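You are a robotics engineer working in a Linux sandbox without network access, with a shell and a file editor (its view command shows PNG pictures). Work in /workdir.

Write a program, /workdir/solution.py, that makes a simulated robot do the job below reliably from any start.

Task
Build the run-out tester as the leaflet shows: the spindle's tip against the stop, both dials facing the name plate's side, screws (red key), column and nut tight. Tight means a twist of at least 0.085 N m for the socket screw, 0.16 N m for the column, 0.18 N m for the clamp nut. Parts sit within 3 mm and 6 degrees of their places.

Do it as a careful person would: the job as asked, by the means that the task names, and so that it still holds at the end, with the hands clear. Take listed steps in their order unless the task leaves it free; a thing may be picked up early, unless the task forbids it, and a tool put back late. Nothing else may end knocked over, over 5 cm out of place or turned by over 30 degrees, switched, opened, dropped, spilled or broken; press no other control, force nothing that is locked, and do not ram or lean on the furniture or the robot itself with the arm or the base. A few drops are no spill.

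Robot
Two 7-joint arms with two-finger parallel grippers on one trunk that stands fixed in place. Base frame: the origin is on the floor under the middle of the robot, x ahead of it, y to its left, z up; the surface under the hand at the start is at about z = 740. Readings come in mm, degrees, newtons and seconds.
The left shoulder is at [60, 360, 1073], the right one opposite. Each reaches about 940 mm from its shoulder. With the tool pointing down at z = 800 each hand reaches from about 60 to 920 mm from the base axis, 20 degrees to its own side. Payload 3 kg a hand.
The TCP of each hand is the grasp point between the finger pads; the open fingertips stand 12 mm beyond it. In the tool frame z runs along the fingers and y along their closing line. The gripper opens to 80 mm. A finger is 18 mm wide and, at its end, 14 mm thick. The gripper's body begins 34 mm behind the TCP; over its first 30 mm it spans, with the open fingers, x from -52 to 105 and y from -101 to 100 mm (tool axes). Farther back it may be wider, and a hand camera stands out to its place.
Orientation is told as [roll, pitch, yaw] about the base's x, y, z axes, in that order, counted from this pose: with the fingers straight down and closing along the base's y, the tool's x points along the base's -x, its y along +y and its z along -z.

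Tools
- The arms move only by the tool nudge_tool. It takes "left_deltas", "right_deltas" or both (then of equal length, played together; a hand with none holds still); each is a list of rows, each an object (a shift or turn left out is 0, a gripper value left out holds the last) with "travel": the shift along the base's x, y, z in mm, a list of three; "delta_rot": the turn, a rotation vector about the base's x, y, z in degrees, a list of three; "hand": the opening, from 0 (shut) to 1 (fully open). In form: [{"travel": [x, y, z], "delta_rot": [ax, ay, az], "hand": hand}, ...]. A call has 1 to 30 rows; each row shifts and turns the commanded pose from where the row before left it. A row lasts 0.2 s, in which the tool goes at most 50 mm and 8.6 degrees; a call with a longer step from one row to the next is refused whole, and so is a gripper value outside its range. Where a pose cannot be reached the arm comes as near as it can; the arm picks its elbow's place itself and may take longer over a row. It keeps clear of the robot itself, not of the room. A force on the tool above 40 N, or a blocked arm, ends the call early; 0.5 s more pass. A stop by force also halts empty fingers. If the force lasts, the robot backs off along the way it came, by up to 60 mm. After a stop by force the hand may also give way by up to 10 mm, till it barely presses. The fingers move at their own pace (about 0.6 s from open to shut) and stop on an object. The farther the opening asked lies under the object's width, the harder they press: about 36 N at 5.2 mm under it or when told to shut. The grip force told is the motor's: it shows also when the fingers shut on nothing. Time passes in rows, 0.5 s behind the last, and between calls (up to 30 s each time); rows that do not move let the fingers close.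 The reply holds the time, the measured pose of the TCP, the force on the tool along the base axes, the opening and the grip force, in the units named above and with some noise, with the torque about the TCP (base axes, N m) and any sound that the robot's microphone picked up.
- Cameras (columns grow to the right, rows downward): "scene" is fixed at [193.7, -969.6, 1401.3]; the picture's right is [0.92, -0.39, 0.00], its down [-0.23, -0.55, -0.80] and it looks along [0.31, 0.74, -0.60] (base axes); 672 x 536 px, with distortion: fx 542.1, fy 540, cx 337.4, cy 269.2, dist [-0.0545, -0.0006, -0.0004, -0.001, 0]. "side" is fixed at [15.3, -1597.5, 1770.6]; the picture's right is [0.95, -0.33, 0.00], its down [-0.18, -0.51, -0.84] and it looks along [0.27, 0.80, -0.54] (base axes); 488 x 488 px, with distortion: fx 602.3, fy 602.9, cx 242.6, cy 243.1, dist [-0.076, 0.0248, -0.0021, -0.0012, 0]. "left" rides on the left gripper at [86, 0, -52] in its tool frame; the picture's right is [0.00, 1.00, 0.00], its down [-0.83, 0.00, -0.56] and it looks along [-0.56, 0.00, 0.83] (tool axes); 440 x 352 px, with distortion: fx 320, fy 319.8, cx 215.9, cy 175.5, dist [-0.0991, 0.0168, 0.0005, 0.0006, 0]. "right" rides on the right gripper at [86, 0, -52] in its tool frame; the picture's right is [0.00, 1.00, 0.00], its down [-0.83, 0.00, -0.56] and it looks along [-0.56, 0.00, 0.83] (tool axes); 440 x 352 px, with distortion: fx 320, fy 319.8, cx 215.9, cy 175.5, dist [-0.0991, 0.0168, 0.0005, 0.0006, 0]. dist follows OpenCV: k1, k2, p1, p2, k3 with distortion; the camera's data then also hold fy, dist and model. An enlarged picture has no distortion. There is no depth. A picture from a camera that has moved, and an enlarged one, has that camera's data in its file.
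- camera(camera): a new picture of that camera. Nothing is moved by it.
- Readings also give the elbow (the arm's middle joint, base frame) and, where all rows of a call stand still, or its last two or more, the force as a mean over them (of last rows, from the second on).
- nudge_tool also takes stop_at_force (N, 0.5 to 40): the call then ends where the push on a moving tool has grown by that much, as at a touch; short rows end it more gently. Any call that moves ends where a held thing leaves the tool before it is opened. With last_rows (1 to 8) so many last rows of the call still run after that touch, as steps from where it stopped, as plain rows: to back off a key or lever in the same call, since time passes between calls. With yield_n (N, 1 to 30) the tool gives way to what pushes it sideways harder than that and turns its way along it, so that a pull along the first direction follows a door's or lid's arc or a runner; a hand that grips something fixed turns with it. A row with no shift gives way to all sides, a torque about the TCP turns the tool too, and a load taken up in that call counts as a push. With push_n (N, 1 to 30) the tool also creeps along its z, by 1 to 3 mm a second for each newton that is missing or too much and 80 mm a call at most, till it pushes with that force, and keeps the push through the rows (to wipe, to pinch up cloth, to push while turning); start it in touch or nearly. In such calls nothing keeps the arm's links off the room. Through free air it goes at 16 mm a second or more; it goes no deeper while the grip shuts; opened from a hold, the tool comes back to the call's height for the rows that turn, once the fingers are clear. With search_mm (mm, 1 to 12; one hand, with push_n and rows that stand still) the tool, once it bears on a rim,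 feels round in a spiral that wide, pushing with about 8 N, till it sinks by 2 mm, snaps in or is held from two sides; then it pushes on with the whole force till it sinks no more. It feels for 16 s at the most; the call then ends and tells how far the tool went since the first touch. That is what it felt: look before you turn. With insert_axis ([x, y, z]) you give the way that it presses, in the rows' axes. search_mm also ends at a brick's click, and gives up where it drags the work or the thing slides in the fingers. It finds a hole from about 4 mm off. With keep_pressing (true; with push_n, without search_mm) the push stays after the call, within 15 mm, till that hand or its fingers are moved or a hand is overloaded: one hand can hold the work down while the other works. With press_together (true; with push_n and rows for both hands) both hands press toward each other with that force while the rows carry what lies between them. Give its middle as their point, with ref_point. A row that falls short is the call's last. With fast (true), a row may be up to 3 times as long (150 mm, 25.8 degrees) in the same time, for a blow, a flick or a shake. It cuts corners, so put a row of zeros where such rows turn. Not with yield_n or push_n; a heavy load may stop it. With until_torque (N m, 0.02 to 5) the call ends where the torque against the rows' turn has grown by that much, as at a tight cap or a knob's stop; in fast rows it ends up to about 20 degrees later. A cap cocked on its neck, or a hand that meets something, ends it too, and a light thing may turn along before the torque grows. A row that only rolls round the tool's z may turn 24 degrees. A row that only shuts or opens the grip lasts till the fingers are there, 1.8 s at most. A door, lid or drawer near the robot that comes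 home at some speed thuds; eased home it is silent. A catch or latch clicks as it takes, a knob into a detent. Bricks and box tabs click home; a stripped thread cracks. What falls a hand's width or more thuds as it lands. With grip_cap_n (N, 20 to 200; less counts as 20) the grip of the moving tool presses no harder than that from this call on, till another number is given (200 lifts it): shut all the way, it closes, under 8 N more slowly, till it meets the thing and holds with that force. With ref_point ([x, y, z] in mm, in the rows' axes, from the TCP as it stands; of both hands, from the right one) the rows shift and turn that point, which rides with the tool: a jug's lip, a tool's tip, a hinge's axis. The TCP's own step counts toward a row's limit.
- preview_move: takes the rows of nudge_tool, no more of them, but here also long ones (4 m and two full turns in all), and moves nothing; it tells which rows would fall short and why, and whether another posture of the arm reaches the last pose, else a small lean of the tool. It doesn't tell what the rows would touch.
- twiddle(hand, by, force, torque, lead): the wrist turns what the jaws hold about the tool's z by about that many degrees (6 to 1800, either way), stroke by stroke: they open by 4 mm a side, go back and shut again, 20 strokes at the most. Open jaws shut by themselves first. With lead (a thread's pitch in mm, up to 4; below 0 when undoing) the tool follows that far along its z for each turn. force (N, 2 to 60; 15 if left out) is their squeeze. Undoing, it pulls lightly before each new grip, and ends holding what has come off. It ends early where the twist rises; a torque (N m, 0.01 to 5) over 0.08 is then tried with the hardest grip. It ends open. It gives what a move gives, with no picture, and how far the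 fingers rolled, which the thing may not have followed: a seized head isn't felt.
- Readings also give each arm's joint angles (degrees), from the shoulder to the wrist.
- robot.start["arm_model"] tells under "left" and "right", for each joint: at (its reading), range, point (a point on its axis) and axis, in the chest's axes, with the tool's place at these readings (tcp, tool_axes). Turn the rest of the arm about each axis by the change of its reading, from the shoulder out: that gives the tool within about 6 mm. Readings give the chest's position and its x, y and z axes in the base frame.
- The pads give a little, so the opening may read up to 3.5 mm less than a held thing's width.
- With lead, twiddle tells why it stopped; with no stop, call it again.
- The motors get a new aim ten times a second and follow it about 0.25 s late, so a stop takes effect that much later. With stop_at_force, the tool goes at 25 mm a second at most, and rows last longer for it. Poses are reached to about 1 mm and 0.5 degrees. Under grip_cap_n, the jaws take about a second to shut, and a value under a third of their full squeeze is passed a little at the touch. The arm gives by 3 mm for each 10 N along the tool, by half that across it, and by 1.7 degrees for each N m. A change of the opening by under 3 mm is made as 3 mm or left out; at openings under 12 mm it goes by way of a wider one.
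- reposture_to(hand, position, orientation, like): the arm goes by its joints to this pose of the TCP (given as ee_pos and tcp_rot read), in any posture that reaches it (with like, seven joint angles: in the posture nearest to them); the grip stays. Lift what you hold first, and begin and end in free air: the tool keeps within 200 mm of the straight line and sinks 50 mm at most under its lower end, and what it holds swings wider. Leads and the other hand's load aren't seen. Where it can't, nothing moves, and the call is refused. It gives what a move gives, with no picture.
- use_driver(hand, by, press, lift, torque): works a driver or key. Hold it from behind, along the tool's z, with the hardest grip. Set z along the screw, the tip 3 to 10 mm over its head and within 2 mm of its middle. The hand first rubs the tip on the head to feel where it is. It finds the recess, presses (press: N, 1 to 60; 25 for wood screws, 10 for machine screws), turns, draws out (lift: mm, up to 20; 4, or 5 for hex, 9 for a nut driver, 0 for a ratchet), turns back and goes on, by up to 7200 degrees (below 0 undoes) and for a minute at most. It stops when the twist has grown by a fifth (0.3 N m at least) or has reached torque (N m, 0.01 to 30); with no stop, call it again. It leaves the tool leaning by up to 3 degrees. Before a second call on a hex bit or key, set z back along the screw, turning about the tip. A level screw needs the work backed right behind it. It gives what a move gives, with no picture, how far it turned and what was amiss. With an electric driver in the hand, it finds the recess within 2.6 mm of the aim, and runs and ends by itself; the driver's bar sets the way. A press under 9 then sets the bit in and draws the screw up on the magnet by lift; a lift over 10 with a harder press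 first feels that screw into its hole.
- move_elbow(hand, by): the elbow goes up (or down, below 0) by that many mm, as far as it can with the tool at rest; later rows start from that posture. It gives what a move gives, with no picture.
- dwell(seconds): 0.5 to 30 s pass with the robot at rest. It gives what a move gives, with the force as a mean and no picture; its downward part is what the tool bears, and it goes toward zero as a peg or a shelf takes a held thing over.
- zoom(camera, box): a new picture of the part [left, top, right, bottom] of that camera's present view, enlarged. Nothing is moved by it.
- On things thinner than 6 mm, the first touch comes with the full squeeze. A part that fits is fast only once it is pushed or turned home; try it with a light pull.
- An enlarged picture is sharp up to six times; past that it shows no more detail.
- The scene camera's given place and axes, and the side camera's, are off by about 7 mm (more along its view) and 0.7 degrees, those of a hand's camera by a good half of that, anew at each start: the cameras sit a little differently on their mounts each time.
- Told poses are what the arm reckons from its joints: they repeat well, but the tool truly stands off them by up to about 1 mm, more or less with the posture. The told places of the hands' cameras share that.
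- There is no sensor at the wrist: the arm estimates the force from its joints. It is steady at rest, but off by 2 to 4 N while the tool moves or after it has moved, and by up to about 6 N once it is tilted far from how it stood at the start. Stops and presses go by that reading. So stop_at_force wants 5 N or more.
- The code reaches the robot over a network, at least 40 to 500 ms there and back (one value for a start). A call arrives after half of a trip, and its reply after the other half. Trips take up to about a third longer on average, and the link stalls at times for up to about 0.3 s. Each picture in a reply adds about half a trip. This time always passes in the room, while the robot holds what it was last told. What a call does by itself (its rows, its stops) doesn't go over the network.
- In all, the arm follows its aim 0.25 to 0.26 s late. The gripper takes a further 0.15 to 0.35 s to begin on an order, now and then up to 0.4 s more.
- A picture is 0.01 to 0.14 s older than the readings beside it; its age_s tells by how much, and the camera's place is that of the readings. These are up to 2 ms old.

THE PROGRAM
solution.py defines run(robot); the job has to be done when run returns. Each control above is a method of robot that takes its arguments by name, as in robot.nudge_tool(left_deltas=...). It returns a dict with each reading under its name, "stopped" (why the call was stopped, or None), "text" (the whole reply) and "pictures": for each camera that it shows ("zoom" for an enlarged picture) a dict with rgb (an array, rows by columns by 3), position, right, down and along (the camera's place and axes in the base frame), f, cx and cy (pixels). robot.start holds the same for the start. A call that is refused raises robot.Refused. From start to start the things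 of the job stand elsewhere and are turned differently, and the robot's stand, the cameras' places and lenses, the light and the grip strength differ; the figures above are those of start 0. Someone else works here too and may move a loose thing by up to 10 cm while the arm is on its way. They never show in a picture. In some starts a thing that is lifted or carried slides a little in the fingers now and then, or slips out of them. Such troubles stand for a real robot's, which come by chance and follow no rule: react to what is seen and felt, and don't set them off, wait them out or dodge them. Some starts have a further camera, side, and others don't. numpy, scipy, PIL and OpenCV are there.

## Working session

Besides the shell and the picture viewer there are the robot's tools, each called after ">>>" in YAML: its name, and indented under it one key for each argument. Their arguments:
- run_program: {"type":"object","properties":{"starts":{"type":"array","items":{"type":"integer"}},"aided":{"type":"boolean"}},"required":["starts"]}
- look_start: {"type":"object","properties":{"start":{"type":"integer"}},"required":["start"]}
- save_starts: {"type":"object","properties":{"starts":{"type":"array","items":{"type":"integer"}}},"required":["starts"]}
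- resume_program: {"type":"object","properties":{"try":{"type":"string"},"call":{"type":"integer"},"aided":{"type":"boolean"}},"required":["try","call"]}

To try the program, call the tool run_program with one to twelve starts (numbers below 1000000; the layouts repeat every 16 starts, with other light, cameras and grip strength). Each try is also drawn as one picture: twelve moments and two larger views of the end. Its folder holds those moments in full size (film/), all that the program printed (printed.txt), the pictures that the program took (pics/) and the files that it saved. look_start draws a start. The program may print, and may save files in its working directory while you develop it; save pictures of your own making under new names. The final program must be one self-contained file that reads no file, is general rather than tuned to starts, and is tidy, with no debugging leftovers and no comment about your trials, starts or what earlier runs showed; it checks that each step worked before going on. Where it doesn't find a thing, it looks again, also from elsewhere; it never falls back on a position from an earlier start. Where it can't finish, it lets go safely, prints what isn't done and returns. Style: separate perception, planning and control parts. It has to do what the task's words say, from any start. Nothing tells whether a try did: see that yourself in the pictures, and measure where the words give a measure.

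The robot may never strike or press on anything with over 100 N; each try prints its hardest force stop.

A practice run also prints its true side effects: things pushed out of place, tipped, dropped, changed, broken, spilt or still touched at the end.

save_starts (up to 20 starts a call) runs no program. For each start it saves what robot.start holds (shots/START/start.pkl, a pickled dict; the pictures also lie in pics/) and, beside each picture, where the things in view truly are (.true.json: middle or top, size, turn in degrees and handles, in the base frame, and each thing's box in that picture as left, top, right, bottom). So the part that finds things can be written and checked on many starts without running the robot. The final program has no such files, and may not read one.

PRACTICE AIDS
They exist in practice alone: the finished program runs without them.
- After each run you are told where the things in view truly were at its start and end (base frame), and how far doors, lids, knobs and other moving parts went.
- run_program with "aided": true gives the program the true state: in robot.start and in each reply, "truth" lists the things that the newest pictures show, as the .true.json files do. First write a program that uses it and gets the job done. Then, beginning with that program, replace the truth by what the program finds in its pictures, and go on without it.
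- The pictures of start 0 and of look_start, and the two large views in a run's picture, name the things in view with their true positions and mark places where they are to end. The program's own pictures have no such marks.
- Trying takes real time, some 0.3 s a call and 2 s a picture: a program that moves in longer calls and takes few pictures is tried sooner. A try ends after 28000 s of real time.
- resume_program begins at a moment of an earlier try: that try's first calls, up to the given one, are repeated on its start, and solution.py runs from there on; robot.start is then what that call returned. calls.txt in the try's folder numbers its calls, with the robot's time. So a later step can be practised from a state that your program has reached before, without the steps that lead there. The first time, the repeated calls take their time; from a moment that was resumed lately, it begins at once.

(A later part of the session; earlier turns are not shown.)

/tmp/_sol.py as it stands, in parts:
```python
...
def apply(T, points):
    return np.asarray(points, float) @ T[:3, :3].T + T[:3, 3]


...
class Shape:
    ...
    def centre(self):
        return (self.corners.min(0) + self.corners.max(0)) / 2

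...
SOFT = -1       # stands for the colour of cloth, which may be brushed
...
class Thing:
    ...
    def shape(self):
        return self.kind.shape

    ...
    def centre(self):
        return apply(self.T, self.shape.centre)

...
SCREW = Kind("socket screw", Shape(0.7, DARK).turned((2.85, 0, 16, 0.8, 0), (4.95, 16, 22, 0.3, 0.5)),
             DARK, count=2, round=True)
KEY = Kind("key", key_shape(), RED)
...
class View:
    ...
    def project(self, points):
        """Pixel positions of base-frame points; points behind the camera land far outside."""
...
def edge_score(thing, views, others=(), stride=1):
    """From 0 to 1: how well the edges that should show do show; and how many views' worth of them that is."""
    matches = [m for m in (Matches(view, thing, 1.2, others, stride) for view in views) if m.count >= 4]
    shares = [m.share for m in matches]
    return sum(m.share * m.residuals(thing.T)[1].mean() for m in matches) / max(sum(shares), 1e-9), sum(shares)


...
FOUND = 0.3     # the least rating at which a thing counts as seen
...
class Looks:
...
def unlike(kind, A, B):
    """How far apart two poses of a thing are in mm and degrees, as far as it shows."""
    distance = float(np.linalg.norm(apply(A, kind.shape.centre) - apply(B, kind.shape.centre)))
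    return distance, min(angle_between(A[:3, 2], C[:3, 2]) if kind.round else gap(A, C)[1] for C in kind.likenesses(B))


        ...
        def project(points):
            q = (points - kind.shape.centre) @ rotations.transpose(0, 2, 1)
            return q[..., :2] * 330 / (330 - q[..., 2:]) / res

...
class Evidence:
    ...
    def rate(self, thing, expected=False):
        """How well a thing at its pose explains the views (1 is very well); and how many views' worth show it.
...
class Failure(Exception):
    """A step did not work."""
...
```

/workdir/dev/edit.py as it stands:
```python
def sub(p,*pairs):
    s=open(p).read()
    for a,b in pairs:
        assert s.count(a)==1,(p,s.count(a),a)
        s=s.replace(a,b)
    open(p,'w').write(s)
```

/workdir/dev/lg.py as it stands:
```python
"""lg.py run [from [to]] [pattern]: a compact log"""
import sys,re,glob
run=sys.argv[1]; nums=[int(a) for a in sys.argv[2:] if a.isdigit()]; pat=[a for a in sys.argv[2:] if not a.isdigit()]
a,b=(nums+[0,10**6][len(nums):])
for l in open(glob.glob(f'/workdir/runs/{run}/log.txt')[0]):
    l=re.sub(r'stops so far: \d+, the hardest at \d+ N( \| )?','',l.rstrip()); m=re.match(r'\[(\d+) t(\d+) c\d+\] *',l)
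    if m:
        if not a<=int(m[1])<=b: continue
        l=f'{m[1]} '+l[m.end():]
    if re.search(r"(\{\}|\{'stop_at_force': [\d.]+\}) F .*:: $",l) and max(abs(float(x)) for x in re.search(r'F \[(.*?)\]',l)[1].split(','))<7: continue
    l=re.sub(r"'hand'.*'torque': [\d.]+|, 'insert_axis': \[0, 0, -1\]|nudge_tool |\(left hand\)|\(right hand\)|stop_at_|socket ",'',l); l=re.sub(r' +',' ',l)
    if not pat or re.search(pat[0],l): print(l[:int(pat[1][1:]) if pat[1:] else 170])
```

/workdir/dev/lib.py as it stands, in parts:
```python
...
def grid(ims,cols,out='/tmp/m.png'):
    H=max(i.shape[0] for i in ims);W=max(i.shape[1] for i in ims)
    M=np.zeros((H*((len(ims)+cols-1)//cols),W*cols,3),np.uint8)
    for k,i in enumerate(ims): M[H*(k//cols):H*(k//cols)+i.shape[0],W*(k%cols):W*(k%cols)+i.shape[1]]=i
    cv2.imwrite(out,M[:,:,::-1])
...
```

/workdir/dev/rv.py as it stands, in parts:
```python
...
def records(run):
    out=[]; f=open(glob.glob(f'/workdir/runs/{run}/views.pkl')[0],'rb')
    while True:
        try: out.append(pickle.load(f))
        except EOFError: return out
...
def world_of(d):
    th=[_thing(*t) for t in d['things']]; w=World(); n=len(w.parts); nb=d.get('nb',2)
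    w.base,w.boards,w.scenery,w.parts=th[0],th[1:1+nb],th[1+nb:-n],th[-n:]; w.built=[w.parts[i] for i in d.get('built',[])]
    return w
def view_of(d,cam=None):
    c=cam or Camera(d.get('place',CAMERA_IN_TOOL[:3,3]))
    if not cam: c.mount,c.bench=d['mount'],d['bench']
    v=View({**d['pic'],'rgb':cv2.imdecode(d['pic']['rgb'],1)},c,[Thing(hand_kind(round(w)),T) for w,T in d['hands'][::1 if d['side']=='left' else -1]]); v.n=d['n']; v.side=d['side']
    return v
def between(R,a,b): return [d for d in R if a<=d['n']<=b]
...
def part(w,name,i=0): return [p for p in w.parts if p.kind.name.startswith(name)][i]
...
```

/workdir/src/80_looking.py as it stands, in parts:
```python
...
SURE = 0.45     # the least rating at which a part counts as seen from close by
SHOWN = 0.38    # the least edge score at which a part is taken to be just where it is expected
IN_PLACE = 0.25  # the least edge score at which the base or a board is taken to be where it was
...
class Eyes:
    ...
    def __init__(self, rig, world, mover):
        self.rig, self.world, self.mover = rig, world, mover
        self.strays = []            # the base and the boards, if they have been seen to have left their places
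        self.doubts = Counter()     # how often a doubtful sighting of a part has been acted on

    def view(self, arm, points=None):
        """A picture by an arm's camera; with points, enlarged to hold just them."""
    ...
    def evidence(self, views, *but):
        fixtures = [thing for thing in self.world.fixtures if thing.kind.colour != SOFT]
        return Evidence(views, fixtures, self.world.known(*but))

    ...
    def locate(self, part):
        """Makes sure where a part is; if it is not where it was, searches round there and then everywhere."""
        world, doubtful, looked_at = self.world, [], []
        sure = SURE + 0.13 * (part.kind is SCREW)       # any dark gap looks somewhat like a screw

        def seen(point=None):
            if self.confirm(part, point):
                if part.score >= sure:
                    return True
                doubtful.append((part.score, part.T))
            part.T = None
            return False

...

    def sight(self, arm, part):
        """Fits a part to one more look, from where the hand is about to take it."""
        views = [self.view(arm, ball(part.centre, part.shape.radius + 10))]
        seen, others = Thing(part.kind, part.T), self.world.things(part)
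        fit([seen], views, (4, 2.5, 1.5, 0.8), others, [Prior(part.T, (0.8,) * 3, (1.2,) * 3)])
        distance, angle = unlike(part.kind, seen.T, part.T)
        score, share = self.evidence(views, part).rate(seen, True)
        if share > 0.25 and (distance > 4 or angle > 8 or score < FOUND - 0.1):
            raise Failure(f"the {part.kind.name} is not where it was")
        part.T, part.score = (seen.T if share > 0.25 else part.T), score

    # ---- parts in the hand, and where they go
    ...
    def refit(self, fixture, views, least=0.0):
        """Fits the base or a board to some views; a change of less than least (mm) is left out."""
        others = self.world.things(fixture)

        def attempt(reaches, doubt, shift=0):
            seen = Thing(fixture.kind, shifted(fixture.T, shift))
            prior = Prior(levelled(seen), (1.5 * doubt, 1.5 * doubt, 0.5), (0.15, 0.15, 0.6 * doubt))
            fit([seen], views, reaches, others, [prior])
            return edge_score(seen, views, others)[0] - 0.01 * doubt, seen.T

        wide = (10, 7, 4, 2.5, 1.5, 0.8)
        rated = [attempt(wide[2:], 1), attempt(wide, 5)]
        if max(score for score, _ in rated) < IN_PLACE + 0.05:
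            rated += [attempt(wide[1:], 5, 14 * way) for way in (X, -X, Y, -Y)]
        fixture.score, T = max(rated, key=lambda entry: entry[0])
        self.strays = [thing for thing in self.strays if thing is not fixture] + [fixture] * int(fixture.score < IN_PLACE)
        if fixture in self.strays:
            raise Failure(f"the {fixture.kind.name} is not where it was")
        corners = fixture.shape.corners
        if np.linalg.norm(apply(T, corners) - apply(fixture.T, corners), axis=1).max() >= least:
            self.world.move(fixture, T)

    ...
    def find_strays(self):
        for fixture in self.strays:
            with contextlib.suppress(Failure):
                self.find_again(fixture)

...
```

```bash
cd /workdir && python - <<'E'
import sys; sys.path.insert(0,'dev')
from edit import sub
sub('src/80_looking.py',
('''        self.doubts = Counter()     # how often a doubtful sighting of a part has been acted on
''','''        self.doubts = Counter()     # how often a doubtful sighting of a part has been acted on
        self.alarms = []            # things that were not seen where they were expected, with that pose and the eye
'''),
('''    def sight(self, arm, part):''','''    def alarm(self, thing, view):
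        """Raises Failure, as a view does not show a thing; unless the thing has proved to be there after such a view."""
        proved = any(other is thing and unlike(thing.kind, T, thing.T)[0] < 4 and np.linalg.norm(eye - view.eye) < 40
                     for other, T, eye in self.alarms) and thing not in self.strays
        if not proved:
            self.alarms.append((thing, thing.T, view.eye))
            self.strays += [thing] * (thing not in self.strays + self.world.parts)
            raise Failure(f"the {thing.kind.name} is not where it was")

    def sight(self, arm, part):'''),
('''        score, share = self.evidence(views, part).rate(seen, True)
        if share > 0.25 and (distance > 4 or angle > 8 or score < FOUND - 0.1):
            raise Failure(f"the {part.kind.name} is not where it was")
        part.T, part.score = (seen.T if share > 0.25 else part.T), score
''','''        part.score, share = self.evidence(views, part).rate(seen, True)
        shown = part.score > FOUND - 0.1 or edge_score(seen, views, others)[0] > SHOWN
        if share > 0.25 and shown and distance < 4 and angle < 8:
            part.T = seen.T
        elif share > 0.25:
            self.alarm(part, views[0])
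'''),
('''        self.strays = [thing for thing in self.strays if thing is not fixture] + [fixture] * int(fixture.score < IN_PLACE)
        if fixture in self.strays:
            raise Failure(f"the {fixture.kind.name} is not where it was")
        corners = fixture.shape.corners
''','''        if fixture.score < IN_PLACE:
            if edge_score(fixture, views, others)[1] > 0.2:
                self.alarm(fixture, views[0])
            return
        self.strays = [thing for thing in self.strays if thing is not fixture]
        corners = fixture.shape.corners
'''),
('''        for fixture in self.strays:
            with''','''        for fixture in list(self.strays):
            with'''),
('sure = SURE + 0.13 * (part.kind is SCREW)       # any dark gap looks somewhat like a screw','sure = SURE + 0.13 * (part.kind in (SCREW, KEY))        # any dark gap looks somewhat like their shanks'))
E
cat runs/032_start67/printed.txt | cut -c1-150; python dev/lg.py 032_start67 100 1300 | grep -v "reposture_to\|refit\|confirm key False\|confirm screw False" | cut -c1-190 | head -100
```

```text
Could not tighten the socket screw: the key did not go in.
Could not tighten the socket screw: the key did not go in.
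Could not tighten the socket screw: the key was missed.
Could not put in the socket screw: reposture_to was refused: it found no way there; nothing moved.
Could not put in the socket screw: reposture_to was refused: it found no way there; nothing moved.
ABORTED
100 shows vee block True 0.66
100 ===== put screw 7min
107 confirm screw True 1.10 None [488.7, 290.9, 754.2] z[-0.45, -0.88, 0.13] yaw-13
107 plan screw 7.3 l w6 o18 lean8 c0.1 G[10.0, 0.0, 3.0] | r w10 o22 lean0 c0.0 G[0.0, 0.0, 27.0] | HO lean52 [540. 0. 860.]
111 sight 0.93 [ 0.7 -0.1 -0.3] 1.1
114 gripped w 3.5 missed [-0.2 0.1 0.8] F [-0.1 0.2 4. ]
116 in_hand 0.17 [-0.0, -0.0, -0.0] [0. 0. 0.]
120 in_hand 0.14 [-0.0, -0.0, -0.0] [0. 0. 0.]
123 sight 0.63 [-0.4 -0.3 -0.8] 0.7
126 gripped w 9.0 missed [0.7 0.1 0.2] F [ 0.5 -0.1 -1. ]
131 in_hand 0.68 [0.2, 0.1, -0.9] [-0.1 0.1 0. ]
136 in_hand 0.43 [0.1, 0.0, -0.2] [-0. 1.4 0. ]
139 r 7 {'force': 8.0} F [-0.4, 0.1, 0.1] Tz 0.11 w 9.0 z 782.8 yaw 178 :: stopped in row 7 : FORCE;
139 lowered [-0.3 0.1 0.2] [ 0. -0.1 -0. ] F [-0.4 0.1 0.1]
143 shows screw True 0.63
143 ===== put screw 17min
149 confirm screw True 0.81 None [420.1, 351.9, 754.2] z[0.64, 0.76, 0.13] yaw-87
149 plan screw None
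149 aside screw 5.9 l w22 o34 lean0 c1.1 G[8.0, -2.0, 13.0] | l w22 o34 lean0 c0.0 G[8.0, -2.0, 13.0]
154 sight 0.81 [-0. -0.1 -0.2] 1.5
157 gripped w 8.7 missed [0.4 0.2 0.1] F [-0.8 2.1 -0.2]
164 l 8 {'force': 6.0} F [0.3, 1.1, 1.0] Tz 0.26 w 8.7 z 752.6 yaw 42 :: stopped in row 8 : FORCE;
172 confirm screw True 1.02 None [621.9, 263.9, 744.2] z[0.77, 0.62, 0.13] yaw-174
172 plan screw 8.3 l w6 o18 lean8 c0.1 G[10.0, 0.0, 5.0] | r w10 o22 lean0 c0.0 G[0.0, 0.0, 30.0] | HO lean52 [540. -90. 860.]
176 sight 1.13 [ 0.2 -0.7 -0.3] 2.7
179 gripped w 3.5 missed [-0.2 -0.3 0.8] F [-0.4 -0.9 0.2]
181 in_hand 0.64 [-0.3, -0.0, -0.5] [ 0. 2.3 -0. ]
186 in_hand 0.67 [-1.1, -0.0, 0.7] [ 0.1 -1.9 -0. ]
189 sight 0.78 [-0.9 -0.2 -1.2] 0.4
192 gripped w 8.7 missed [0.6 0.2 0.5] F [-0.8 -1.6 -0.8]
197 in_hand 0.73 [0.2, 0.1, -0.7] [-0.1 -0.1 0. ]
202 in_hand 0.44 [0.0, 0.2, -0.3] [-0.1 1.3 0. ]
205 r 7 {'force': 8.0} F [0.9, -0.2, -0.2] Tz 0.14 w 8.7 z 786.5 yaw 178 :: stopped in row 7 : FORCE;
205 lowered [0.2 0.1 1.1] [0. 0.1 0.2] F [ 0.9 -0.2 -0.2]
209 shows screw True 0.62
209 ===== finish screw 21min
215 confirm key True 1.44 None [324.6, 188.7, 806.0] z[0.0, -0.0, 1.0] yaw-92
215 plan key 1.7 r w15 o27 lean0 c0.0 G[0.0, 0.0, 108.0] | r w15 o27 lean0 c0.1 G[0.0, 0.0, 108.0]
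221 sight 0.87 [-0.3 0.1 1.1] 0.7
224 gripped w 14.5 missed [ 0. -0.1 0.1] F [-0.2 0.1 -0.2]
226 in_hand 0.58 [-0.1, -0.1, 0.0] [-0. -0. -0.1]
232 in_hand 0.44 [0.6, 0.0, 0.2] [-0.1 0.3 0.3]
235 use_driver r 0 {} F [0.1, 0.7, -0.9] Tz -0.02 w 14.5 z 887.3 yaw -49 :: turned: 101.0
238 height 6.05 0.44
244 in_hand 0.47 [0.7, 0.1, 0.7] [-0. 0.6 0. ]
247 use_driver r 0 {} F [-0.2, 0.7, -0.1] Tz -0.12 w 14.5 z 886.6 yaw -50 :: turned: 362.0
250 height 4.67 0.46
256 in_hand 0.51 [0.3, 0.0, -0.1] [-0. 0.9 -0. ]
259 use_driver r 0 {} F [0.1, -0.1, -1.0] Tz -0.14 w 14.5 z 885.6 yaw -37 :: turned: 658.0
262 height 2.96 0.44
268 in_hand 0.49 [-0.1, 0.0, 0.4] [-0.1 0.5 -0. ]
271 use_driver r 0 {} F [-0.6, -0.4, -0.3] Tz 0.08 w 14.5 z 885.9 yaw -55 :: turned: 231.0
274 height 1.8 0.42
280 in_hand 0.50 [0.5, 0.0, 0.3] [0.1 0.8 0. ]
283 use_driver r 0 {} F [0.3, -0.2, -0.9] Tz 0.03 w 14.5 z 880.5 yaw -50 :: turned: 616.0
286 height 2.08 0.42
292 in_hand 0.48 [-0.4, 0.1, 0.3] [ 0.4 -0.3 0. ]
295 use_driver r 0 {} F [0.1, -0.2, -1.1] Tz -0.12 w 14.5 z 882.6 yaw 88 :: turned: 0.0 | stopped: the bit has found no recess
298 height 2.34 0.39
304 in_hand 0.54 [-0.1, 0.1, -0.3] [ 0.1 0.3 -0.1]
307 use_driver r 0 {} F [0.9, 0.6, 0.9] Tz 0.06 w 14.5 z 875.8 yaw 139 :: turned: 363.0 | stopped: the twist has grown
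310 height 1.15 0.50
310 ===== finish screw 43min
316 in_hand 0.57 [0.0, -0.0, 0.0] [-0.2 0.1 -0.3]
319 use_driver r 0 {} F [1.3, -0.2, 0.4] Tz -0.04 w 14.5 z 873.8 yaw 114 :: turned: 0.0 | stopped: the bit has found no recess
322 height 6.61 0.43
328 in_hand 0.55 [-0.2, -0.4, 0.2] [-0. -0.2 -0.3]
331 use_driver r 0 {} F [1.6, 0.7, -0.6] Tz -0.05 w 14.5 z 879.3 yaw -40 :: turned: 665.0 | stopped: it turns freely and follows no thread
334 height 6.42 0.41
340 in_hand 0.45 [0.1, 0.0, 0.5] [-0. 1. -0.]
343 use_driver r 0 {} F [-0.5, 0.6, -0.7] Tz -0.06 w 14.5 z 876.8 yaw 148 :: turned: 0.0 | stopped: the bit has found no recess
346 height 6.29 0.40
352 in_hand 0.49 [0.1, 0.4, 0.2] [0.6 0.4 0.5]
355 r 27 {'force': 8.0} F [0.4, -0.2, 0.4] Tz 0.1 w 14.5 z 906.9 yaw 87 :: stopped in row 6 : FORCE;
356 r 3 {'push_n': 12, 'search_mm': 4} F [1.0, 0.8, 7.7] Tz -0.12 w 14.5 z 906.8 yaw 88 :: the right tool went since the first touch: [-0.3, -0.9, 0.2]
357 ! lower the key did not go in
357 ! finish the key did not go in
362 shows screw True 0.67
362 ===== finish screw 55min
368 in_hand 0.54 [-0.0, 0.1, -0.2] [-0. 0.1 0. ]
371 r 28 {'force': 8.0} F [0.9, -0.2, -0.5] Tz 0.06 w 14.5 z 907.1 yaw 87 :: stopped in row 7 : FORCE;
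372 r 3 {'push_n': 12, 'search_mm': 4} F [1.2, 0.7, 6.1] Tz -0.15 w 14.5 z 907.2 yaw 87 :: the right tool went since the first touch: [0.2, -1.0, 0.0]
373 ! lower the key did not go in
373 ! finish the key did not go in
377 in_hand 0.55 [0.4, -0.0, 0.1] [-0. 0.4 -0.1]
380 r 27 {'force': 8.0} F [-0.3, 0.6, 0.4] Tz 0.06 w 14.5 z 907.1 yaw 88 :: stopped in row 6 : FORCE;
381 r 3 {'push_n': 12, 'search_mm': 4} F [0.3, -0.5, 6.8] Tz 0.01 w 14.5 z 907.1 yaw 88 :: the right tool went since the first touch: [0.4, -0.8, 0.0]
382 ! lower the key did not go in
394 shows screw False 0.36
394 shows screw False 0.36
394 shows screw False 0.28
394 shows screw False 0.23
394 shows screw False 0.22
397 shows screw True 0.45
397 ===== finish screw 58min
513 confirm key True 0.43 [505. -28. 850.] [469.5, -39.2, 801.7] z[0.29, -0.49, -0.82] yaw-133
520 confirm key True 0.51 [ 477. -112. 850.] [465.4, -32.8, 793.4] z[0.36, -0.63, -0.69] yaw46
520 plan key 6.8 r w5 o17 lean23 c0.3 G[0.0, 3.0, 68.0] | l w15 o27 lean0 c0.0 G[0.0, 0.0, 108.0] | HO lean64 [540. 0. 860.]
524 sight 0.62 [ 0.5 -0.4 0.3] 1.9
529 ! close_in the key was missed
```

```bash
cd /workdir && python dev/rv.py 032_start67:334:334:raw 032_start67:386:397:raw
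```

```text
(no output)
```

View /tmp/m.png

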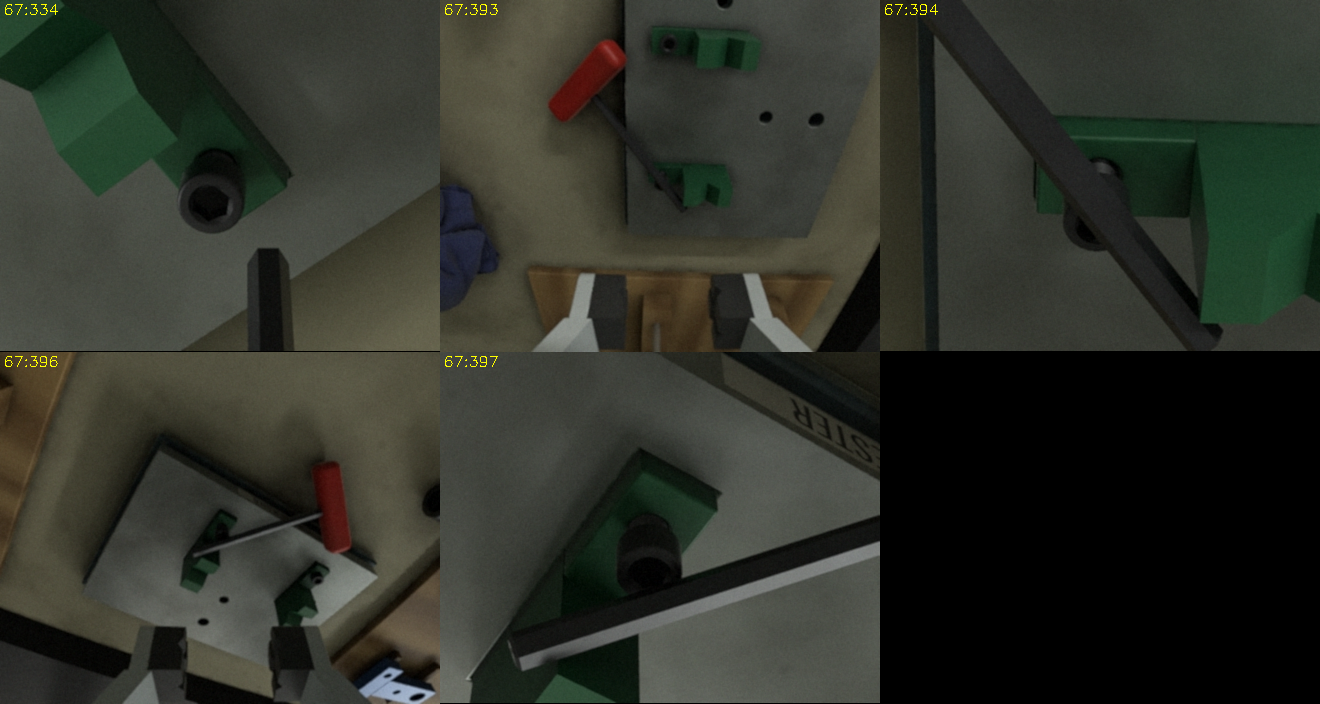

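```bash
cd /workdir && python dev/lg.py 032_start67 529 1300 | grep -v "reposture_to\|refit\|confirm key False" | cut -c1-150 | awk '/confirm screw False/{n++; if(n>6) next} {print}' | head -70
```

```text
529 ! close_in the key was missed
529 ! finish the key was missed
532 shows screw False 0.35
532 shows screw False 0.35
532 shows screw False 0.31
532 shows screw False 0.31
532 shows screw False 0.14
535 shows screw False 0.33
535 shows screw False 0.33
535 shows screw False 0.28
535 shows screw False 0.27
535 shows screw False 0.21
538 shows screw False 0.38
538 shows screw False 0.38
538 shows screw False 0.34
538 shows screw False 0.32
538 shows screw False 0.27
538 shows screw False 0.38
538 shows screw False 0.38
538 shows screw False 0.34
538 shows screw False 0.32
538 shows screw False 0.27
538 ===== put screw 66min
543 confirm screw False 0.27 None [435.6, -0.8, 767.5] z[-0.0, 0.0, 1.0] yaw88
554 confirm screw False 0.27 [450. -17. 758.] False
561 confirm screw False 0.27 [450. 16. 758.] False
568 confirm screw False 0.27 [473. -47. 758.] False
580 confirm screw False 0.27 [222. 434. 758.] False
589 confirm screw False 0.27 [219. 203. 758.] False
697 confirm screw True 0.37 [ 365. -264. 758.] [371.8, -248.7, 761.2] z[-0.36, 0.91, -0.2] yaw23
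709 confirm screw True 0.38 None [351.3, -243.2, 759.6] z[0.94, -0.05, -0.35] yaw102
734 confirm screw True 0.36 [ 368. -312. 758.] [334.7, -331.4, 753.8] z[0.04, 0.48, -0.88] yaw156
849 confirm gauge arm True 1.12 None [343.5, -288.5, 765.7] z[-0.0, 0.0, 1.0] yaw-175
849 aside gauge arm 2.8 l w32 o44 lean0 c0.0 G[0.0, -34.0, 12.0] | l w32 o44 lean0 c0.0 G[0.0, -34.0, 12.0]
855 sight 1.39 [ 0.4 0. -0.4] 0.1
858 gripped w 32.0 missed [0.2 0.1 0.1] F [1.7 0.9 2.3]
860 in_hand 0.75 [-0.5, 0.0, 0.0] [ 0. 0.3 -0.1]
866 l 8 {'force': 6.0} F [1.9, 0.9, 3.7] Tz -0.07 w 32.0 z 759.3 yaw 5 :: stopped in row 7 : FORCE;
1133 confirm screw True 0.59 [450. -69. 758.] [475.0, -51.9, 762.6] z[0.61, -0.75, -0.23] yaw-125
1133 plan screw 9.8 r w6 o18 lean20 c0.6 G[8.0, 0.0, -1.0] | l w10 o22 lean30 c2.4 G[4.0, 0.0, 26.0] | HO lean52 [540. 90. 860.]
1137 sight 0.23 [ 0.3 -0.7 0.3] 0.9
1140 gripped w 4.4 missed [ 0.5 0.3 -0.1] F [ 0.9 -0.8 0.6]
1142 in_hand 0.01 [-0.0, -0.0, 0.0] [0. 0. 0.]
1145 ===== put screw 99min
1145 pass_on 8.2 r w6 o13 lean20 c0.0 G[7.0, -0.0, -1.0] | l w10 o22 lean30 c2.4 G[4.0, 0.0, 26.0] | HO lean52 [540. 90. 860.]
1155 ===== put screw 100min
1162 confirm screw True 0.36 None [530.8, 7.1, 746.3] z[0.71, 0.69, -0.13] yaw41
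1250 end MB 713 grip 23.4 base [383.2, -37.0, 761.8] z[-0.0, 0.0, 1.0] yaw88
```

```bash
cd /workdir && head -3 runs/032_start67/log.txt | cut -c1-300; python - <<'E'
import sys; sys.path.insert(0,'/workdir/dev')
from rv import *
R=records('032_start67'); ims=[]
w=world_of(between(R,867,900)[0]); print([(t.kind.name,t.centre.round()) for t in w.scenery],part(w,'gauge').centre.round())
for d in R[:4]:
    v=view_of(d); im=v.rgb.copy()
    for t in w.scenery:
        if t.kind.colour==SOFT: cv2.polylines(im,[cv2.convexHull(np.rint(v.project(apply(t.T,t.shape.corners[t.shape.corners[:,2]<1]))).astype(np.int32))],True,(255,255,0))
    g=part(w,'gauge'); cv2.polylines(im,[cv2.convexHull(np.rint(v.project(apply(g.T,g.shape.corners))).astype(np.int32))],True,(255,0,0))
    ims.append(im)
grid(ims,2)
E
```

```text
[0 t0 c0] ===== survey  0min
[11 t16 c5] base [387.7, -31.4, 760.7] z[-0.0, 0.0, 1.0] yaw88 [('vee board', 1.67, [420.0, 270.0], 87), ('vee board', 1.2, [448.0, -329.0], 95), ('leaflet', 2.17, [642.0, -368.0], -88), ('rag', 0.0, [708.0, 33.0], 0)]
[38 t68 c9] refit base 0.44 [0. 0. 0.] [0. 0. 0.]
[('leaflet', array([ 705., -371.,  874.])), ('rag', array([714.,  33., 782.]))] [670. 205. 753.]
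```

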